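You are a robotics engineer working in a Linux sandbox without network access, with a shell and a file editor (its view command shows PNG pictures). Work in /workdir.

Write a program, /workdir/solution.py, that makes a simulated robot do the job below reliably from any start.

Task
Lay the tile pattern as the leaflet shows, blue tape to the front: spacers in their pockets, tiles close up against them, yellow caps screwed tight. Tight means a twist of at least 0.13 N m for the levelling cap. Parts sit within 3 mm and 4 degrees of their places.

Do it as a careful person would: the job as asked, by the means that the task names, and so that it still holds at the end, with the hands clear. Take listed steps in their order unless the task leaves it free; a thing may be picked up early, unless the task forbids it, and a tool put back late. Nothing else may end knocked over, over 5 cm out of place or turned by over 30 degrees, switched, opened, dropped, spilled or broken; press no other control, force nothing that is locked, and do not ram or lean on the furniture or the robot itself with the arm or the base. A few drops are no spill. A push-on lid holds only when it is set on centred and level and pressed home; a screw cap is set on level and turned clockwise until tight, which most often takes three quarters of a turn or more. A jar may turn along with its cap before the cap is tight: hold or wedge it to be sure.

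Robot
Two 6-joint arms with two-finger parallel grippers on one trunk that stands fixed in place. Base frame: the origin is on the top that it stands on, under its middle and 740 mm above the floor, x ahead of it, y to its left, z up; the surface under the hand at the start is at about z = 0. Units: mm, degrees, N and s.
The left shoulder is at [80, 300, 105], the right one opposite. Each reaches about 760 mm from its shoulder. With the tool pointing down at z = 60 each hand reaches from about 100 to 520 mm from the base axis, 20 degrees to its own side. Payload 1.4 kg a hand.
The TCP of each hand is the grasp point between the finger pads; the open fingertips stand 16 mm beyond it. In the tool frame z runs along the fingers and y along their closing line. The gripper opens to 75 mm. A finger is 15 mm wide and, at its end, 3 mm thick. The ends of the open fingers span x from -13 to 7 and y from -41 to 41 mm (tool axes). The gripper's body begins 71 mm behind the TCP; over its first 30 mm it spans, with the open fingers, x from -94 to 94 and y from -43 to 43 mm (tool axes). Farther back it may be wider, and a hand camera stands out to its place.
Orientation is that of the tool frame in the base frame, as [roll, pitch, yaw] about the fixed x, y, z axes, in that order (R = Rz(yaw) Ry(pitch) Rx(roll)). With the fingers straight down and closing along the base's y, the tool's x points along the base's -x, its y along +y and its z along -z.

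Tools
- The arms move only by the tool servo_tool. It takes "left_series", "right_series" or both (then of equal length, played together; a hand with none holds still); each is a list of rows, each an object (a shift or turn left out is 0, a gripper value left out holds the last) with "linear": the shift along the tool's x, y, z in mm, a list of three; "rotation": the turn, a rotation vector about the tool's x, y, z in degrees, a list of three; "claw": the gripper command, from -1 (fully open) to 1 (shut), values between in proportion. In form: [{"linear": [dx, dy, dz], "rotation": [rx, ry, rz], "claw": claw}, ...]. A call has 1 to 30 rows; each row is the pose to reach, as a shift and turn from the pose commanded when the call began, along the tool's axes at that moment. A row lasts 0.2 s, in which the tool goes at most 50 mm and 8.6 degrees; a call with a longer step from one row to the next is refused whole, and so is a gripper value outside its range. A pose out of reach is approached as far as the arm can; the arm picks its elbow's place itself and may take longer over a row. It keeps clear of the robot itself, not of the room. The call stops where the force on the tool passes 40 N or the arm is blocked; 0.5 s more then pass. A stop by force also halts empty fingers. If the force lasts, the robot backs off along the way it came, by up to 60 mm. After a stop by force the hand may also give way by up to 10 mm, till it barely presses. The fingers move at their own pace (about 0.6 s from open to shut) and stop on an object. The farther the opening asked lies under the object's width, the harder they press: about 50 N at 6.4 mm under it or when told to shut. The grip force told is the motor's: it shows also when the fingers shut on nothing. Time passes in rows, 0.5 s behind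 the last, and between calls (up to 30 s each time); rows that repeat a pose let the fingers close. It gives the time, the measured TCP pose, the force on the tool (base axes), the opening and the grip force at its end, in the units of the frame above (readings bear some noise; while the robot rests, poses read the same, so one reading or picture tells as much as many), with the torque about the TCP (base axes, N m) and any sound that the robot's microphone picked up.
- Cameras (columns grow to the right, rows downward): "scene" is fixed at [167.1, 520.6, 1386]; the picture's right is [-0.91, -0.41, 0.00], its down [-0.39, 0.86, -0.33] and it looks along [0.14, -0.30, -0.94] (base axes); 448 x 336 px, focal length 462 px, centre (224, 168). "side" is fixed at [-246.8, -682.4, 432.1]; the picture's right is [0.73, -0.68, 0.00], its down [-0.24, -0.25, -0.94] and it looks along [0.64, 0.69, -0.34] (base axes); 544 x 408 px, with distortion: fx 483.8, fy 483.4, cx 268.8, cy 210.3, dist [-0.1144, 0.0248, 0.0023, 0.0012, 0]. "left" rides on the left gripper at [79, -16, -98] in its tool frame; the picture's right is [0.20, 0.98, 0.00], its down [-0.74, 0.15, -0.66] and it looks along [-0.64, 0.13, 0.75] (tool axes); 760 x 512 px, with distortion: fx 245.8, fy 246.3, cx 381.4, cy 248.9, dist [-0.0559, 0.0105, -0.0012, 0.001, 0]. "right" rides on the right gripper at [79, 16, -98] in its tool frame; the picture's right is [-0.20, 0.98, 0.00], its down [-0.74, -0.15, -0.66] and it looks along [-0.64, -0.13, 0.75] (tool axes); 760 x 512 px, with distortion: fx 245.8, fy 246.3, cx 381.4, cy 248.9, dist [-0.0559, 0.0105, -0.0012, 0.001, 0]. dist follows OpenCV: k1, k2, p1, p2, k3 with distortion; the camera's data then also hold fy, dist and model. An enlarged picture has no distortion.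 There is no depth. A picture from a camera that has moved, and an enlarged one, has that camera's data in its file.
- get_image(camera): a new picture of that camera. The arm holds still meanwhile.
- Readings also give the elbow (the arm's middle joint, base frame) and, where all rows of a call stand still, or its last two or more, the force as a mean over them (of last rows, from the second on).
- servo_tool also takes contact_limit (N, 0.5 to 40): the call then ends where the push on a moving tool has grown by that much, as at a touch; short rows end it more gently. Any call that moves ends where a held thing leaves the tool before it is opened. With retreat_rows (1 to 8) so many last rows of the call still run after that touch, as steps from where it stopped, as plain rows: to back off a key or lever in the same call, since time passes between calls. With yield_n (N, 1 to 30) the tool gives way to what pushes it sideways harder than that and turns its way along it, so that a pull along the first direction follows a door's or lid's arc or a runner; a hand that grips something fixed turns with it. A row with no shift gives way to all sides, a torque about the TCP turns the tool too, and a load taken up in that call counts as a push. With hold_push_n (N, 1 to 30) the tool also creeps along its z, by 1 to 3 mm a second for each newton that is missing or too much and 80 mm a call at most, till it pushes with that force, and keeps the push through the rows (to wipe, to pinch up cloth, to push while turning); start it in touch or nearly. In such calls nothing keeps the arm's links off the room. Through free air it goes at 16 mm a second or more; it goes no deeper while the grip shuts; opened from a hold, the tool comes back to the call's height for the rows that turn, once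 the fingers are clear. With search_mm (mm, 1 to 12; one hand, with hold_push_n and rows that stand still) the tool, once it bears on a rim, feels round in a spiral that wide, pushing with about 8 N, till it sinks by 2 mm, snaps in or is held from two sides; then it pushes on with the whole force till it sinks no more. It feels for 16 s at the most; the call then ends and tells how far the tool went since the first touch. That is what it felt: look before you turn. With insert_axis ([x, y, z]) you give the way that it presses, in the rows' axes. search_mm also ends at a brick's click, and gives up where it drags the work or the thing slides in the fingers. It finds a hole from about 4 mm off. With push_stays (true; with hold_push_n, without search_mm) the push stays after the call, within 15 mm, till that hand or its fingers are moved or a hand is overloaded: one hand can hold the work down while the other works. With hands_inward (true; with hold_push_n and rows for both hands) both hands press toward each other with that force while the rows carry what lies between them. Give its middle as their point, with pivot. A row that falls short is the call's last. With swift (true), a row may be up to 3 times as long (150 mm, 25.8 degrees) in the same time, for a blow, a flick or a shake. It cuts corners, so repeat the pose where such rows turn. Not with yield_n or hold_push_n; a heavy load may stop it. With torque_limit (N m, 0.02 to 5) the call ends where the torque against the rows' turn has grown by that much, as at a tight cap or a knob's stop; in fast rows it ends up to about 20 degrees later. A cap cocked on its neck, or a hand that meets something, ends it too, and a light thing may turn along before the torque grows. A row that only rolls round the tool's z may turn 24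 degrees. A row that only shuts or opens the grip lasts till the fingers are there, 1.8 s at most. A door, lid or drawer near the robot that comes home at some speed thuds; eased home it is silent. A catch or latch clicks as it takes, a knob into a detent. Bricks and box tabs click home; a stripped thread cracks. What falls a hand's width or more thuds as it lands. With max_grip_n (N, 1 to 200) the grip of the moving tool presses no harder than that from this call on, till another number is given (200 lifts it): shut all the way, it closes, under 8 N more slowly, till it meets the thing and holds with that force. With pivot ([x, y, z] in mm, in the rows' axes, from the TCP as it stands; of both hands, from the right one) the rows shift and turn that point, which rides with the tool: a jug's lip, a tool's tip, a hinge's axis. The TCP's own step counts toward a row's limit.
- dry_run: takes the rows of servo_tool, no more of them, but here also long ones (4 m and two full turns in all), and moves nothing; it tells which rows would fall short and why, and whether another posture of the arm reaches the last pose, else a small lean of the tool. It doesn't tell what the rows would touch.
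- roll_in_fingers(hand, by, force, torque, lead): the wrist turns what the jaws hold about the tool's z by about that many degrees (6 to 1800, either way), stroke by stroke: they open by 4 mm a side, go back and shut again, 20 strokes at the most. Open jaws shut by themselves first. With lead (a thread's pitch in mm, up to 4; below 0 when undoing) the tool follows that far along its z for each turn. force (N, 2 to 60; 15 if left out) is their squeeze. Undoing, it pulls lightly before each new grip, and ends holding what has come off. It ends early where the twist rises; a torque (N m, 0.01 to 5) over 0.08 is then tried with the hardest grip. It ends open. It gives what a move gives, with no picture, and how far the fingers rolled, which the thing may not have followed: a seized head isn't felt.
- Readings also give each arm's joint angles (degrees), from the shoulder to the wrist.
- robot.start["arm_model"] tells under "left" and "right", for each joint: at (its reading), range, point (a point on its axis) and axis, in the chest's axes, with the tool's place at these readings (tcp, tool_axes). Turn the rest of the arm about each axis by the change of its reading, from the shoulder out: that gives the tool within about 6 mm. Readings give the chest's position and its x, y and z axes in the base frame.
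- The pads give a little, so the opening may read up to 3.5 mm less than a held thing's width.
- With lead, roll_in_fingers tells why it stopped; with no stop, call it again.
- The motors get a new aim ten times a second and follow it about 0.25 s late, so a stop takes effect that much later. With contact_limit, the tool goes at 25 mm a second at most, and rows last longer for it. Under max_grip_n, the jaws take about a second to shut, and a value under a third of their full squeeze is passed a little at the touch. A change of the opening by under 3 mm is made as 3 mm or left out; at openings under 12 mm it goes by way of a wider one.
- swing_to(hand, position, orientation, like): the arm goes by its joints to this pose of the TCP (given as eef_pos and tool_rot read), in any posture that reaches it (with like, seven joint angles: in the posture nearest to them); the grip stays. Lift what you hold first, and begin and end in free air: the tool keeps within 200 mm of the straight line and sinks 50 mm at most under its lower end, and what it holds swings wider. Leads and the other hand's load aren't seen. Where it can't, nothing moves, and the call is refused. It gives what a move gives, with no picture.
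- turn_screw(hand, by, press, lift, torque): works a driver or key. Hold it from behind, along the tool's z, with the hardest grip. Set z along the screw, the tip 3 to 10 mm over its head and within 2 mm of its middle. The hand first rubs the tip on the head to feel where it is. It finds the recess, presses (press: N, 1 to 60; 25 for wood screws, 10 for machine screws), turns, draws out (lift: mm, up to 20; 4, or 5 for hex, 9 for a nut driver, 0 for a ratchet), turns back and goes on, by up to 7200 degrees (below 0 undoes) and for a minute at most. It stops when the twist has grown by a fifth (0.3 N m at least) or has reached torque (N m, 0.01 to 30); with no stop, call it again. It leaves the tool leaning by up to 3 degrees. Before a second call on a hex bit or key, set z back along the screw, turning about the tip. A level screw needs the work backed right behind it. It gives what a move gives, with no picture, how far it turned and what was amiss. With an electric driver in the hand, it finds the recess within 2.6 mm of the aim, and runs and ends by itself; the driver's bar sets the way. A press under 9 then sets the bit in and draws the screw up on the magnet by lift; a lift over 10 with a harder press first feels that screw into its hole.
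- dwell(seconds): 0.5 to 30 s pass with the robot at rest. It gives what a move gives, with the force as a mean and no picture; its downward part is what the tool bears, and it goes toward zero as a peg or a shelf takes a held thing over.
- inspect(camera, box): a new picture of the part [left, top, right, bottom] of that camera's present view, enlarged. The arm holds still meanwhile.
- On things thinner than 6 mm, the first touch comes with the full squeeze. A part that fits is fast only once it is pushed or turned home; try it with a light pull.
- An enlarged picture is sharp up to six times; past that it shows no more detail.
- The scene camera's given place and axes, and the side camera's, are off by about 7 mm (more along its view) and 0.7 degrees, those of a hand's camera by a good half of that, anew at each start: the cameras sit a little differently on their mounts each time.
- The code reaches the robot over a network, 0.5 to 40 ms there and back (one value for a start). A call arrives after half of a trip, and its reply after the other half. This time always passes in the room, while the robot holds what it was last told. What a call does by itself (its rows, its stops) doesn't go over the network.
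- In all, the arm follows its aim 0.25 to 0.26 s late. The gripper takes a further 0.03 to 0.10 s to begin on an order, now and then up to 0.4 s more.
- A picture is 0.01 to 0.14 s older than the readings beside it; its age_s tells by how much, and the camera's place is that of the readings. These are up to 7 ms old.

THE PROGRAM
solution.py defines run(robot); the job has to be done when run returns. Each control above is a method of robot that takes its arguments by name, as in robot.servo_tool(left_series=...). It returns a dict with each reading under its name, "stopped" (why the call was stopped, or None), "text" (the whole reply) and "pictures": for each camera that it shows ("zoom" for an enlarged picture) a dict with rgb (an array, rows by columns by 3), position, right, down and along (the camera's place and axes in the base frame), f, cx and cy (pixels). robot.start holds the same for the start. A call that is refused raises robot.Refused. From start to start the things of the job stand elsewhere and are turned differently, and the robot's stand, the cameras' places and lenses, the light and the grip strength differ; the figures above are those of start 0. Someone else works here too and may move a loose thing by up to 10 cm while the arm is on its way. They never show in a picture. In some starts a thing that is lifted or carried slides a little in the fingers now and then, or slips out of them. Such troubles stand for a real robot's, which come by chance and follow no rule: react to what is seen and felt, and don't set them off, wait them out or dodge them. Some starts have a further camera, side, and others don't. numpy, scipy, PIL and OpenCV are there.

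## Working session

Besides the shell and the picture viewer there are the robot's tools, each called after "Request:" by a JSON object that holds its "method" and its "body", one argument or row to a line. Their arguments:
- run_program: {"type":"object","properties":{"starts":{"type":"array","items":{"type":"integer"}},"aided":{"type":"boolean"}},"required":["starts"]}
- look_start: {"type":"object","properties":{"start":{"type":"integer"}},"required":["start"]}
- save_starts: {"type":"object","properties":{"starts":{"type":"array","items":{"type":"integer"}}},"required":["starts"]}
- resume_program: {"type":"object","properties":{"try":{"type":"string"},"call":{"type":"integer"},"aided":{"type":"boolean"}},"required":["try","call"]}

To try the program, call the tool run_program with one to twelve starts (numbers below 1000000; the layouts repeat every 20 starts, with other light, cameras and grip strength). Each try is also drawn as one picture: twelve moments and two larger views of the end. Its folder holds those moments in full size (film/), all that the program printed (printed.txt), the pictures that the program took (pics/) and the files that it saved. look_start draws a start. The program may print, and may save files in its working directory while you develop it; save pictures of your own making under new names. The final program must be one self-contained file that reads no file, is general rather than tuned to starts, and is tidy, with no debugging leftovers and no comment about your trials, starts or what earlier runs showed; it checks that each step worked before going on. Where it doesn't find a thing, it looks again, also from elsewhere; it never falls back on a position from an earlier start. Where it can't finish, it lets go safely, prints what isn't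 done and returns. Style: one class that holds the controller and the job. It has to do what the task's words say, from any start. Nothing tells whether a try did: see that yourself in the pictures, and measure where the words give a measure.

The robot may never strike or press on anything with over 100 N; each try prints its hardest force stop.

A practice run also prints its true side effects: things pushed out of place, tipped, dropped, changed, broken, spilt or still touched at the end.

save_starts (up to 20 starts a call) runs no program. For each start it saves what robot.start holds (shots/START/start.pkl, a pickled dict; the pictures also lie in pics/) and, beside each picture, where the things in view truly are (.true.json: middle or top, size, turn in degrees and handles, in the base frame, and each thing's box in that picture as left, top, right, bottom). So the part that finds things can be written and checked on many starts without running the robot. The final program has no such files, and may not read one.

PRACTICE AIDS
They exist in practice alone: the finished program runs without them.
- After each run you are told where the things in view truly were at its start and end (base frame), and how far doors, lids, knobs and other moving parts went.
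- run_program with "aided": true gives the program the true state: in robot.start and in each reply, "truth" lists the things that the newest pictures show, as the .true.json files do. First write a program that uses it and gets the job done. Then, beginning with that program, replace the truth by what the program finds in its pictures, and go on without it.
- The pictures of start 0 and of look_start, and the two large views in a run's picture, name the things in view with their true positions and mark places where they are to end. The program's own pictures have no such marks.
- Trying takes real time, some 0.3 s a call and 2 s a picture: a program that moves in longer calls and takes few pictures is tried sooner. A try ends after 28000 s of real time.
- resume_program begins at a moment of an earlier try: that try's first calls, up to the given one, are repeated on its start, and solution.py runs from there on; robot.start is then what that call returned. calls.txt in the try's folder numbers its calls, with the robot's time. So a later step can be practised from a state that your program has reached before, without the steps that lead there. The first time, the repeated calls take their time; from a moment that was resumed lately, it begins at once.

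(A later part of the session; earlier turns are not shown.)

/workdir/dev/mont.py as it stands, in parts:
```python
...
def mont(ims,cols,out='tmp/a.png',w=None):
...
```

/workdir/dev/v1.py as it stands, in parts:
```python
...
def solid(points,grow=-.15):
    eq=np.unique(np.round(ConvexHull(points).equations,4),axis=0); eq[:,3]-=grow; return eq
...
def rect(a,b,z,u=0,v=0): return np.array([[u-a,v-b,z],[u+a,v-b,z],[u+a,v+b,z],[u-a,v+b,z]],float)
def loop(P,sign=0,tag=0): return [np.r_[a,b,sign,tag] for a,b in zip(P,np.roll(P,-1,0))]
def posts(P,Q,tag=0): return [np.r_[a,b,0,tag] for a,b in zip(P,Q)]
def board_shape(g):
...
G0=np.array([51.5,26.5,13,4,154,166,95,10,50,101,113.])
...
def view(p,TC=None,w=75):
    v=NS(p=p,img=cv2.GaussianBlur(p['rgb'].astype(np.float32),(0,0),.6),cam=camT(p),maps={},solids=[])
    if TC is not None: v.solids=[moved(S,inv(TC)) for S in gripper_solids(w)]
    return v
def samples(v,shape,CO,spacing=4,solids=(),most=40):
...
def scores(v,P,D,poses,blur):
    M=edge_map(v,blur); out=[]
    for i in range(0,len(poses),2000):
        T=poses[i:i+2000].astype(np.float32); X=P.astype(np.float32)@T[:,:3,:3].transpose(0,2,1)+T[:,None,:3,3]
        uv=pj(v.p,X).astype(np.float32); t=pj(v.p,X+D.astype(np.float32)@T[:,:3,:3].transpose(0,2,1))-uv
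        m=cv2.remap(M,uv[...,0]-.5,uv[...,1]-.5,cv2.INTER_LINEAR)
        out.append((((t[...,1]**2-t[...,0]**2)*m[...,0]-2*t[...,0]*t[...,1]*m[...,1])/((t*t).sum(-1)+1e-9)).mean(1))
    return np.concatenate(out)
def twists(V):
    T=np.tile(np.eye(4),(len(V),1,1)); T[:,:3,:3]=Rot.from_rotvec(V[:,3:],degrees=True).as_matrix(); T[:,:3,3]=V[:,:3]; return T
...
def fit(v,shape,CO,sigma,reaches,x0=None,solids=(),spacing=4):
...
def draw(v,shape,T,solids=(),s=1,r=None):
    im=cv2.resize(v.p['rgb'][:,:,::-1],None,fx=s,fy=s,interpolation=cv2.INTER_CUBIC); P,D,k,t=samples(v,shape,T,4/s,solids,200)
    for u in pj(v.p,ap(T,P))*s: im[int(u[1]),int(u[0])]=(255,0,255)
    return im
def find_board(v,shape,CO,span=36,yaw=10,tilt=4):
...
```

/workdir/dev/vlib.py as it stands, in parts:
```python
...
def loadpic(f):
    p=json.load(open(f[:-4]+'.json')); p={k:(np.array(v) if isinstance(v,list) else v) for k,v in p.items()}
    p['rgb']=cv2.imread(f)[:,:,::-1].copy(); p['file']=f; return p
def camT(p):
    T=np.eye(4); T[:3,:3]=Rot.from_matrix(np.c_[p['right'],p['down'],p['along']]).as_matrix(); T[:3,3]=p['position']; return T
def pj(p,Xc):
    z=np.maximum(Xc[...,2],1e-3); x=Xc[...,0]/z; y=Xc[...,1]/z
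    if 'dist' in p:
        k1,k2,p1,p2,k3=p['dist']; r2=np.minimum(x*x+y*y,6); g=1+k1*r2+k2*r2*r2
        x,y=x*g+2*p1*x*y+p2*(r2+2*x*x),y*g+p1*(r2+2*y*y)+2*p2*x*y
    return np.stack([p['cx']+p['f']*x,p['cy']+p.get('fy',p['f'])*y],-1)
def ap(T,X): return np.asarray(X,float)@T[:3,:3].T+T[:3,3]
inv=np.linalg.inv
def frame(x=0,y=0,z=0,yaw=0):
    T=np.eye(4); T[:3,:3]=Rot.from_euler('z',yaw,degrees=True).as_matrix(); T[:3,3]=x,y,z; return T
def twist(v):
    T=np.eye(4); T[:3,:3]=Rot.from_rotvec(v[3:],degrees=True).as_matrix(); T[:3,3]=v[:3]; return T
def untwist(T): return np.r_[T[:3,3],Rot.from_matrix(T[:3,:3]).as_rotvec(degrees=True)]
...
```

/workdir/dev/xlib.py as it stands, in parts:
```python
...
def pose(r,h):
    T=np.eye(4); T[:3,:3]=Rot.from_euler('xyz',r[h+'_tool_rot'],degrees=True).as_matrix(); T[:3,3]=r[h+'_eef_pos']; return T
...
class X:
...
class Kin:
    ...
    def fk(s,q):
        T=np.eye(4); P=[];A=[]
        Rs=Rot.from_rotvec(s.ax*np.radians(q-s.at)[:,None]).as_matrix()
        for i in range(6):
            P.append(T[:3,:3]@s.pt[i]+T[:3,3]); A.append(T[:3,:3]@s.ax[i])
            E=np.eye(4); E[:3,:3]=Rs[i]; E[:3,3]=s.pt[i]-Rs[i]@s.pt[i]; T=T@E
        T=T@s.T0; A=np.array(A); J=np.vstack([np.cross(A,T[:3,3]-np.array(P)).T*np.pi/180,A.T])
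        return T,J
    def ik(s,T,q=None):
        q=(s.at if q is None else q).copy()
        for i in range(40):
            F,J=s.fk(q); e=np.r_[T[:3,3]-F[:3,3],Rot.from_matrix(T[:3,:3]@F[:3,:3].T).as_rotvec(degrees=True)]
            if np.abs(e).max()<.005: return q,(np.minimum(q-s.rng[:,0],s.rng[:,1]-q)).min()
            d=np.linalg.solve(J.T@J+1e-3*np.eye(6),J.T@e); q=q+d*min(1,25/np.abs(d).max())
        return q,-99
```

View /workdir/tmp/a.png

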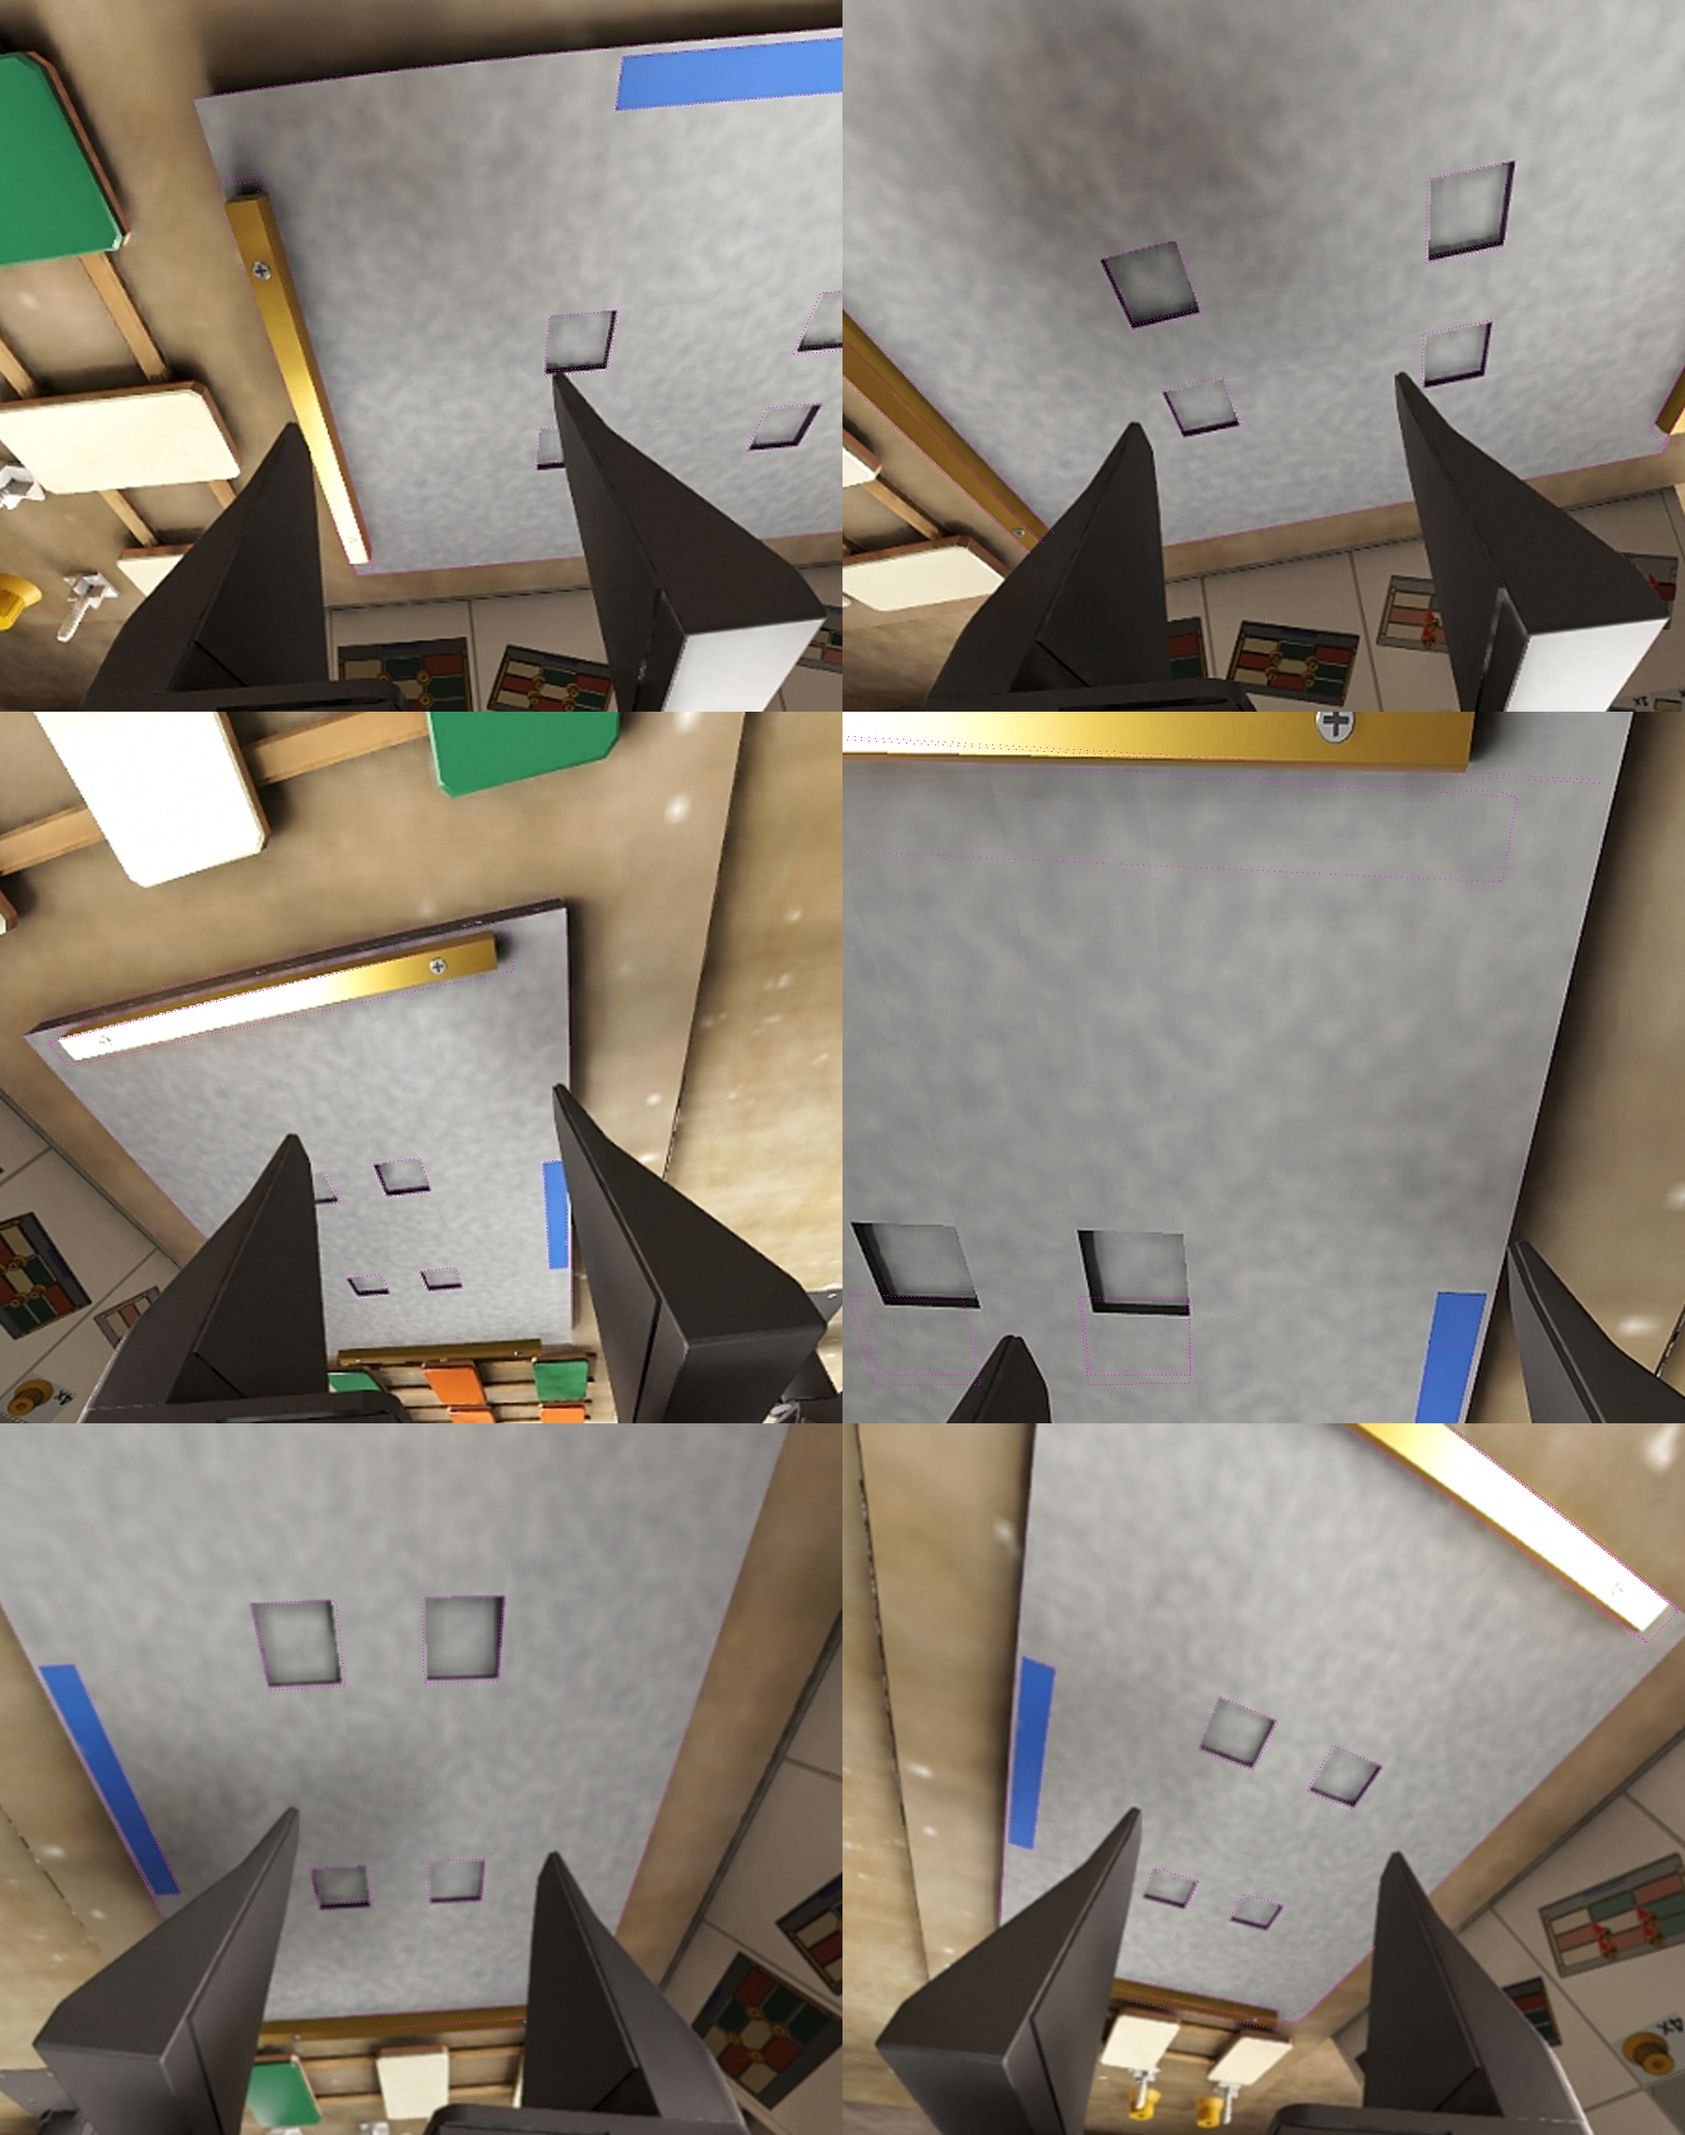

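```bash
cd /workdir; cat > dev/t.py <<'EOF'
from v1 import *
B=frame(370,40,24,-90); G=G0.copy(); G[6]=90; G[4]=155;G[5]=165
sh=board_shape(G); data=[]
for s in (0,2,5,6,7,14):
    st=pickle.load(open(f'shots/{s}/start.pkl','rb'))
    for f in sorted(glob.glob(f'runs/006_start{s}/pics/*.png'))[4:]:
        if 'zoom' in f: continue
        h='right' if 'right' in f else 'left'; TC=inv(pose(st,h))@camT(st['pictures'][h])
        n=int(os.path.basename(f)[:3])
        if n in (81,84,88) or n>=170: continue
        p=loadpic(f); v=view(p,TC); r=find_board(v,sh,inv(v.cam)@B)
        data.append(dict(s=s,h=h,f=f,TC=TC,cam=v.cam,T=r.T,q=r.q,n=r.n))
print(np.sort([d['q'] for d in data])[::12])
for it in range(3):
    sh=board_shape(G); dE=[(board_shape(G+.01*e).edges-sh.edges)/.01 for e in np.eye(len(G))]
    HH=np.eye(len(G))*1e-2; bb=np.zeros(len(G))
    for d in data:
        if d['q']<.5: continue
        v=view(loadpic(d['f']),d['TC']); r=fit(v,sh,d['T'],[20,20,10,4,4,5],[2,1.2],spacing=3); d.update(T=r.T,q=r.q,cov=r.cov)
        uv=pj(v.p,ap(r.T,r.P)); res=((r.uv-uv)*r.nrm).sum(1)
        Jp=np.stack([((pj(v.p,ap(r.T@twist(.01*e),r.P))-uv)*r.nrm).sum(1)/.01 for e in np.eye(6)],1)
        Jg=np.stack([((pj(v.p,ap(r.T,r.P+.01*(E[r.k,:3]*(1-r.t[:,None])+E[r.k,3:6]*r.t[:,None])))-uv)*r.nrm).sum(1)/.01 for E in dE],1)
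        w=np.sqrt(r.w)[:,None]; Jp,Jg,res=Jp*w,Jg*w,res*w[:,0]; Q=np.linalg.qr(Jp)[0]; Jg-=Q@(Q.T@Jg)
        HH+=Jg.T@Jg; bb+=Jg.T@res
    G=G+np.linalg.solve(HH,bb); print(G,np.mean([d['q'] for d in data]))
pickle.dump((G,data),open('tmp/boardfits.pkl','wb'))
EOF
time python3 dev/t.py
```

```text
[0.44 0.52 0.54 0.55 0.57 0.58 0.58 0.59 0.6  0.6  0.61 0.62 0.63 0.64 0.65 0.66 0.66 0.67 0.68 0.68 0.69 0.7  0.71 0.71 0.72 0.72 0.73 0.74 0.75 0.76 0.78]
[ 51.7   26.65  12.8    3.84 155.2  165.36  89.91   9.73  50.01 101.01 112.88] 0.6448325367908926
[ 51.91  26.83  12.62   3.86 155.5  165.75  89.9    9.51  50.04 101.01 112.88] 0.6974264566063313
[ 52.01  26.95  12.52   3.97 155.71 165.97  89.91   9.38  50.06 101.02 112.9 ] 0.7683041416108185
real	2m37.160s
user	2m37.412s
sys	0m3.256s
```

```bash
cd /workdir; python3 - <<'EOF'
s=open('dev/t.py').read()
a=s.index('B=frame'); b=s.index('for it in range(3)')
s=s[:a]+"G,data=pickle.load(open('tmp/boardfits.pkl','rb')); G=np.array([52,27,12.5,4,156,166,90,9,50,101,113.])\n"+s[b:].replace('range(3)','range(2)').replace("if d['q']<.5: continue","")
open('dev/t.py','w').write(s)
EOF
python3 dev/t.py
cat > dev/kfit.py <<'EOF'
from v1 import *
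from scipy.optimize import least_squares
G,data=pickle.load(open('tmp/boardfits.pkl','rb')); B=frame(370,40,24,-90)
out={}
for s in (0,2,5,6,7,14):
    st=pickle.load(open(f'shots/{s}/start.pkl','rb'))
    for h in('right','left'):
        K=Kin(st,h); D=[d for d in data if d['s']==s and d['h']==h and d['q']>.6]
        TC=D[0]['TC']; Q=np.array([K.ik(d['cam']@inv(TC))[0] for d in D]); W=[B@inv(d['T']) for d in D]
        def model(x,q):
            T,J=K.fk(q)
            return K.fk(q+x[:6])[0]@TC@twist(x[6:12])
        def res(x):
            r=[untwist(TC@inv(model(x,q))@w@inv(TC))*[1,1,1,3,3,3] for q,w in zip(Q,W)]
            return np.r_[np.ravel(r),x[:6]/3,x[6:9]/3,x[9:12]/.3]
        o=least_squares(res,np.zeros(12),loss='soft_l1'); R=o.fun[:-12].reshape(-1,6)/[1,1,1,3,3,3]
        print(s,h,len(D),o.x,'rms',R.std(0))
        out[s,h]=(K,TC,Q,W,R,[d['f'] for d in D])
pickle.dump(out,open('tmp/kin.pkl','wb'))
EOF
python3 dev/kfit.py
```

```text
[ 52.01  26.98  12.48   4.03 155.85 166.03  89.97   9.12  50.02 101.01 112.89] 0.7905490528291603
[ 52.02  26.98  12.48   4.04 155.81 166.04  89.96   9.19  50.03 101.01 112.89] 0.7995842696759466
0 right 29 [ 0.71 -0.78  0.88 -1.22  0.23 -0.28 -2.05 -3.54 -1.28  0.01 -0.28 -0.15] rms [0.89 0.45 0.87 0.13 0.1  0.15]
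0 left 29 [ 0.63  1.03  0.07 -0.2   2.28 -2.97  0.76 -1.8  -2.25  0.03 -0.11 -0.08] rms [1.24 1.15 0.78 0.16 0.12 0.14]
2 right 30 [ 1.86 -3.87  3.79 -4.06  0.22  7.86  1.43 -3.36 11.28 -0.08 -0.15 -0.13] rms [1.61 1.67 2.49 0.25 0.15 0.13]
2 left 30 [ 1.53 -3.15  4.01 -4.72  0.8   1.04  0.55 -2.28  0.58 -0.59  0.36  0.21] rms [1.42 1.6  2.6  0.3  0.17 0.14]
5 right 30 [ 1.04  0.64 -0.23 -1.1   0.46 -5.32 -0.56  2.53  0.81  0.03  0.04  0.02] rms [1.28 0.86 0.45 0.09 0.11 0.15]
5 left 31 [-0.12  0.43  0.6  -0.59 -0.18 -1.2   1.41 -1.44  0.19  0.18 -0.07 -0.08] rms [1.02 0.56 0.46 0.13 0.16 0.13]
6 right 31 [-0.46  1.09 -0.38  1.19  1.7   1.89 -0.61 -0.17 -5.38 -0.09 -0.1  -0.04] rms [1.02 0.93 0.86 0.22 0.16 0.14]
6 left 31 [ 0.68  1.24 -0.52  0.66  2.8  -4.54 -5.28  6.53 -6.24 -0.02 -0.25 -0.06] rms [1.18 1.19 0.99 0.18 0.15 0.15]
7 right 30 [-1.12 -0.81  1.12 -0.07 -1.43  4.76  0.13 -1.23 -5.37 -0.13 -0.07 -0.03] rms [0.9  0.8  1.02 0.4  0.35 0.13]
7 left 30 [ 0.24 -0.17  1.08 -1.22  0.54  0.64 -1.44 -0.14  9.77 -0.08 -0.12 -0.08] rms [0.92 0.57 0.84 0.19 0.15 0.14]
14 right 28 [-0.3   0.93  0.34  0.24  1.82  1.98 -4.62  1.38 -3.61 -0.07 -0.17 -0.03] rms [1.07 0.89 0.82 0.24 0.2  0.16]
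14 left 30 [ 0.53  0.95 -0.2   0.36  3.63  1.36 -2.44  0.58 -0.28  0.29 -0.14 -0.08] rms [1.2  0.82 0.8  0.16 0.12 0.16]
```

```bash
cd /workdir
cat > dev/kfit2.py <<'EOF'
from v1 import *
from scipy.optimize import least_squares
out=pickle.load(open('tmp/kin.pkl','rb'))
def lin(K,TC,q,qp,terms):
    T,J=K.fk(q); R=T[:3,:3]; Jt=np.vstack([R.T@J[:3],R.T@J[3:]])
    cols=[];sg=[]
    def add(c,s): cols.append(c); sg.append(s)
    for j in range(6): add(Jt[:,j],3)
    for j in range(6): add(np.eye(6)[j],4 if j<3 else .4)
    if 'gain' in terms:
        for j in range(6): add(Jt[:,j]*(q[j]-[35,25,80,75,90,0][j])/57,2)
    if 'grav' in terms:
        for j in(1,2,3): add(Jt[:,j]*J[2,j]/5,2)
    if 'base' in terms:
        for j in range(3): add(np.r_[R[j],0,0,0],3)
        for j in range(2): e=np.eye(3)[j]; add(np.r_[R.T@np.cross(e,T[:3,3]-K.pt[0])/57.3,R.T@e],.5)
    if 'back' in terms:
        for j in range(6): add(Jt[:,j]*np.tanh((q[j]-qp[j])/.3),.3)
    return np.array(cols).T,np.array(sg)
for terms in([],['gain'],['grav'],['base'],['back'],['grav','back'],['gain','back'],['gain','grav','base','back']):
    rms=[];X=[]
    for (s,h),(K,TC,Q,W,R,fs) in out.items():
        x=None; Qp=np.r_[Q[:1],Q[:-1]]
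        L=[lin(K,TC,q,qp,terms) for q,qp in zip(Q,Qp)]; sg=L[0][1]; x=np.zeros(len(sg)); wt=np.array([1,1,1,4,4,4])
        def res(x):
            r=[]
            for q,w,(A,_) in zip(Q,W,L):
                M=K.fk(q+x[:6])[0]@twist(A[:,6:]@x[6:])@TC; r.append(untwist(TC@inv(M)@w@inv(TC)))
            return np.array(r)
        for it in range(6):
            r=res(x); ww=wt/np.sqrt(1+((r*wt)**2).sum(1)/6)[:,None]; A=np.concatenate([a for a,_ in L])*ww.reshape(-1,1)
            x+=np.linalg.solve(A.T@A+np.diag(1/sg**2),A.T@(r*ww).ravel()-x/sg**2)
        r=res(x); rms.append(np.median(np.abs(r),0)*1.48); X.append(x)
    print(terms,np.mean(rms,0))
    if terms==['grav','back'] or terms==['gain','back']: print(np.array(X)[:,[0,1,2,3,4,5]+list(range(12,len(x)))])
EOF
python3 dev/kfit2.py
```

```text
[] [1.31 0.69 1.1  0.12 0.13 0.17]
['gain'] [0.99 0.54 0.64 0.15 0.11 0.15]
['grav'] [1.35 0.7  0.7  0.17 0.14 0.17]
['base'] [0.91 0.53 0.35 0.1  0.09 0.17]
['back'] [0.84 0.64 0.96 0.12 0.12 0.08]
['grav', 'back'] [0.86 0.62 0.61 0.15 0.13 0.08]
[[ 0.71 -1.49  1.62 -1.13  0.24 -0.22 -0.52  0.92 -0.63 -0.12  0.   -0.04 -0.07 -0.02 -0.06]
 [ 0.7   1.72 -0.86  0.21  2.28 -2.84  0.4  -0.64 -0.87 -0.19 -0.04  0.   -0.04  0.01 -0.05]
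 [ 2.12 -7.23  6.89 -4.02  0.4   7.98 -2.73  3.65 -1.28 -0.04 -0.03 -0.06 -0.09 -0.03 -0.01]
 [ 1.45 -6.36  3.86 -3.46  0.71  1.   -2.09  0.9   0.98 -0.1  -0.07 -0.11 -0.11 -0.02 -0.03]
 [ 1.05  0.73 -0.82 -0.66  0.41 -5.23  0.09 -0.32 -0.95 -0.15  0.01  0.05 -0.04 -0.02 -0.06]
 [-0.07 -0.04  0.29 -0.29 -0.16 -1.11 -0.31 -0.14 -0.45 -0.15 -0.05 -0.02 -0.07 -0.04 -0.05]
 [-0.47  1.75 -0.97  1.15  1.66  1.88  0.5  -0.76  0.03 -0.16 -0.07 -0.1  -0.05 -0.03 -0.07]
 [ 0.73  1.98 -1.76  1.3   2.81 -4.44  0.46 -0.63 -0.14 -0.21 -0.03  0.01 -0.07 -0.05 -0.08]
 [-1.09 -1.41  1.76  0.29 -1.48  4.73 -0.45  1.09 -0.97 -0.12 -0.02 -0.02 -0.06 -0.08 -0.05]
 [ 0.29 -1.4   1.56 -1.27  0.55  0.65 -0.75  0.34 -0.42 -0.14 -0.1  -0.13 -0.13 -0.02 -0.04]
 [-0.35  1.13  0.35  0.29  1.82  1.95  0.2   0.05  0.36 -0.15 -0.06 -0.07 -0.11 -0.03 -0.05]
 [ 0.58  1.45 -1.08  0.54  3.63  1.39  0.29 -0.84 -0.39 -0.2  -0.04  0.   -0.02 -0.03 -0.07]]
['gain', 'back'] [0.69 0.49 0.61 0.13 0.11 0.11]
[[ 0.72 -0.88  1.1  -1.4   0.27 -0.25 -0.04  0.27 -0.21  0.22 -1.44 -0.04 -0.11  0.01 -0.03 -0.07 -0.   -0.04]
 [ 0.78  1.14 -0.09 -0.04  2.32 -2.81 -1.14 -0.13  0.23  0.85 -0.12  0.1  -0.12 -0.04 -0.02 -0.07  0.   -0.07]
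 [ 1.61 -3.98  4.61 -4.81  0.36  7.69  1.74  1.1  -1.51 -1.55 -0.82 -0.1  -0.12 -0.01 -0.02 -0.09 -0.01 -0.01]
 [ 1.37 -3.97  3.31 -3.64  0.73  0.85  1.34  0.95 -1.13 -2.45  0.23 -0.24 -0.17 -0.03 -0.04 -0.07 -0.03  0.03]
 [ 1.13  0.59 -0.62 -0.65  0.48 -5.24 -0.65  0.17  0.32  1.02 -0.89  0.03 -0.13  0.01  0.03 -0.06 -0.02 -0.06]
 [-0.06  0.32  0.66 -0.6  -0.14 -1.1  -0.09  0.15 -0.11  0.28  0.37  0.01 -0.14 -0.04 -0.01 -0.08 -0.04 -0.06]
 [-0.37  1.15 -0.43  1.24  1.68  1.89 -0.56 -0.13  0.37  1.05 -0.61  0.01 -0.13 -0.08 -0.11 -0.06 -0.03 -0.06]
 [ 0.77  1.41 -1.19  1.27  2.83 -4.37 -0.71 -0.17  0.3   0.75 -0.11  0.12 -0.15 -0.03 -0.01 -0.08 -0.04 -0.11]
 [-1.13 -0.88  0.8   0.32 -1.44  4.69  0.06  0.17 -0.36 -1.16 -0.72 -0.03 -0.12 -0.02 -0.01 -0.04 -0.07 -0.04]
 [ 0.25 -0.46  1.64 -1.73  0.57  0.55  0.18  0.36 -0.3   0.05 -0.55 -0.11 -0.15 -0.09 -0.1  -0.13 -0.01 -0.01]
 [-0.24  0.9   0.31  0.3   1.82  1.94 -0.66 -0.34 -0.16  0.1  -0.95  0.02 -0.12 -0.05 -0.05 -0.12 -0.03 -0.04]
 [ 0.6   1.09 -0.04  0.12  3.65  1.36 -0.52 -0.26  0.04  0.9  -0.63 -0.01 -0.15 -0.05 -0.01 -0.06 -0.02 -0.06]]
['gain', 'grav', 'base', 'back'] [0.4  0.3  0.24 0.07 0.08 0.07]
```

```bash
cd /workdir; cat >> dev/v1.py <<'EOF'
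def ring(r,z,n=24):
    a=np.arange(n)*2*np.pi/n; return np.c_[r*np.cos(a),r*np.sin(a),np.full(n,z)]
def flanks(eye,r0,z0,r1,z1):
    d=np.hypot(*eye[:2]); c=(r0+(r1-r0)*(eye[2]-z0)/(z1-z0))/d
    if abs(c)>=1: return []
    a=np.arctan2(eye[1],eye[0])+np.array([-1,1])*np.arccos(c)
    return [np.r_[r0*np.cos(b),r0*np.sin(b),z0,r1*np.cos(b),r1*np.sin(b),z1,0,9] for b in a]
def spacer_shape(g,eye):
    hb,tb,hr,zr,zb,ht,rs,zc,rt,H=g
    top,bot=rect(hb,hb,tb),rect(hb,hb,0); E=loop(top)+loop(bot)+posts(top,bot); S=[solid(np.r_[top,bot])]
    for a in(0,90):
        F=frame(yaw=a); L=[ap(F,rect(hb,w,z)) for w,z in((hr,tb),(hr,zb),(ht,zr))]
        E+=loop(L[0])+loop(L[1])+loop(L[2])+posts(L[0],L[1])+posts(L[1],L[2]); S.append(solid(np.concatenate(L)))
    E+=loop(ring(rt,H,12))+loop(ring(rs,zc,12))+flanks(eye,rs,zr,rs,zc)+flanks(eye,rs,zc,rt,H)
    S.append(solid(np.r_[ring(rs,tb,12),ring(rs,zc,12),ring(rt,H,12)]))
    return NS(edges=np.array(E),solids=S)
def cap_shape(g,eye):
    rf,zf,rb,zb,rh,H=g
    E=loop(ring(rf,0))+loop(ring(rf,zf))+loop(ring(rb,zb))+loop(ring(rb,H))+loop(ring(rh,H,12))+flanks(eye,rb,zb,rb,H)
    return NS(edges=np.array(E),solids=[solid(np.r_[ring(rf,0),ring(rf,zf),ring(rb,zb)]),solid(np.r_[ring(rb,zb),ring(rb,H)])])
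def octagon(a,b,c,z): return np.array([[-a+c,-b,z],[a-c,-b,z],[a,-b+c,z],[a,b-c,z],[a-c,b,z],[-a+c,b,z],[-a,b-c,z],[-a,-b+c,z]],float)
def tile_shape(g,eye=None):
    a,b,c,H,zb,bv,ct=g
    L=[octagon(a,b,c,0),octagon(a,b,c,zb),octagon(a-bv,b-bv,ct,H)]
    return NS(edges=np.array(loop(L[0])+loop(L[1])+loop(L[2])+posts(L[0],L[1])),solids=[solid(np.concatenate(L))])
def search(v,shape,CO,axes,blur,sigma,reaches,keep=4,spacing=5):
    P,D,k,t=samples(v,shape,CO,spacing)
    V=np.array(list(itertools.product(*axes)),float); sc=scores(v,P,D,CO@twists(V),blur); best=None; tried=[]
    for i in np.argsort(-sc)[:300]:
        if any(np.abs(ap(twist(V[i]),P)-ap(T,P)).max()<2.5 for T in tried): continue
        tried.append(twist(V[i])); r=fit(v,shape,CO,sigma,reaches,x0=V[i],spacing=spacing)
        if r and (best is None or r.q>best.q): best=r
        if len(tried)==keep: break
    return best
EOF
cat > dev/t.py <<'EOF'
from v1 import *
P='runs/004_start0/pics/'; ims=[]
g=np.arange(-12,12.1,1)
for f,W,fn,G in(('010',frame(330,-310,12),spacer_shape,[12,3.5,1.5,12,11,.6,4,37,2.6,40]),('030',frame(328,-390,12),cap_shape,[19,2,13,9,4.5,24]),('041',frame(370,-215,18,90),tile_shape,[50,25,4,9,8,1,3.6])):
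    v=view(loadpic(P+f+'_zoom.png')); CO=inv(v.cam)@W; sh=fn(G,inv(CO)[:3,3])
    r=search(v,sh,CO,[g,g,[-4,0,4],[0],[0],[-2,0,2]],5,[10,10,5,1.5,1.5,3],[2,1,.5]); print(r.x,r.q)
    sh=fn(G,inv(r.T)[:3,3]); im=draw(v,sh,r.T,s=2); c=(pj(v.p,ap(r.T,[0,0,14]))*2).astype(int) if f!='041' else np.array([1100,600])
    x0=max(c[0]-330,0); im=im[max(c[1]-330,0):c[1]+330,x0:x0+660]; ims.append(im)
mont(ims,3,w=600)
EOF
python3 dev/t.py
```

```text
[ 1.92  0.64 -1.19 -0.23  1.43 -0.99] 0.565961655757153
[ 2.31  1.21 -3.81  0.68  3.68  0.46] 0.5405803041929346
[ 0.08  3.29 -1.27 -0.34 -0.8  -1.11] 0.47094859042654774
```

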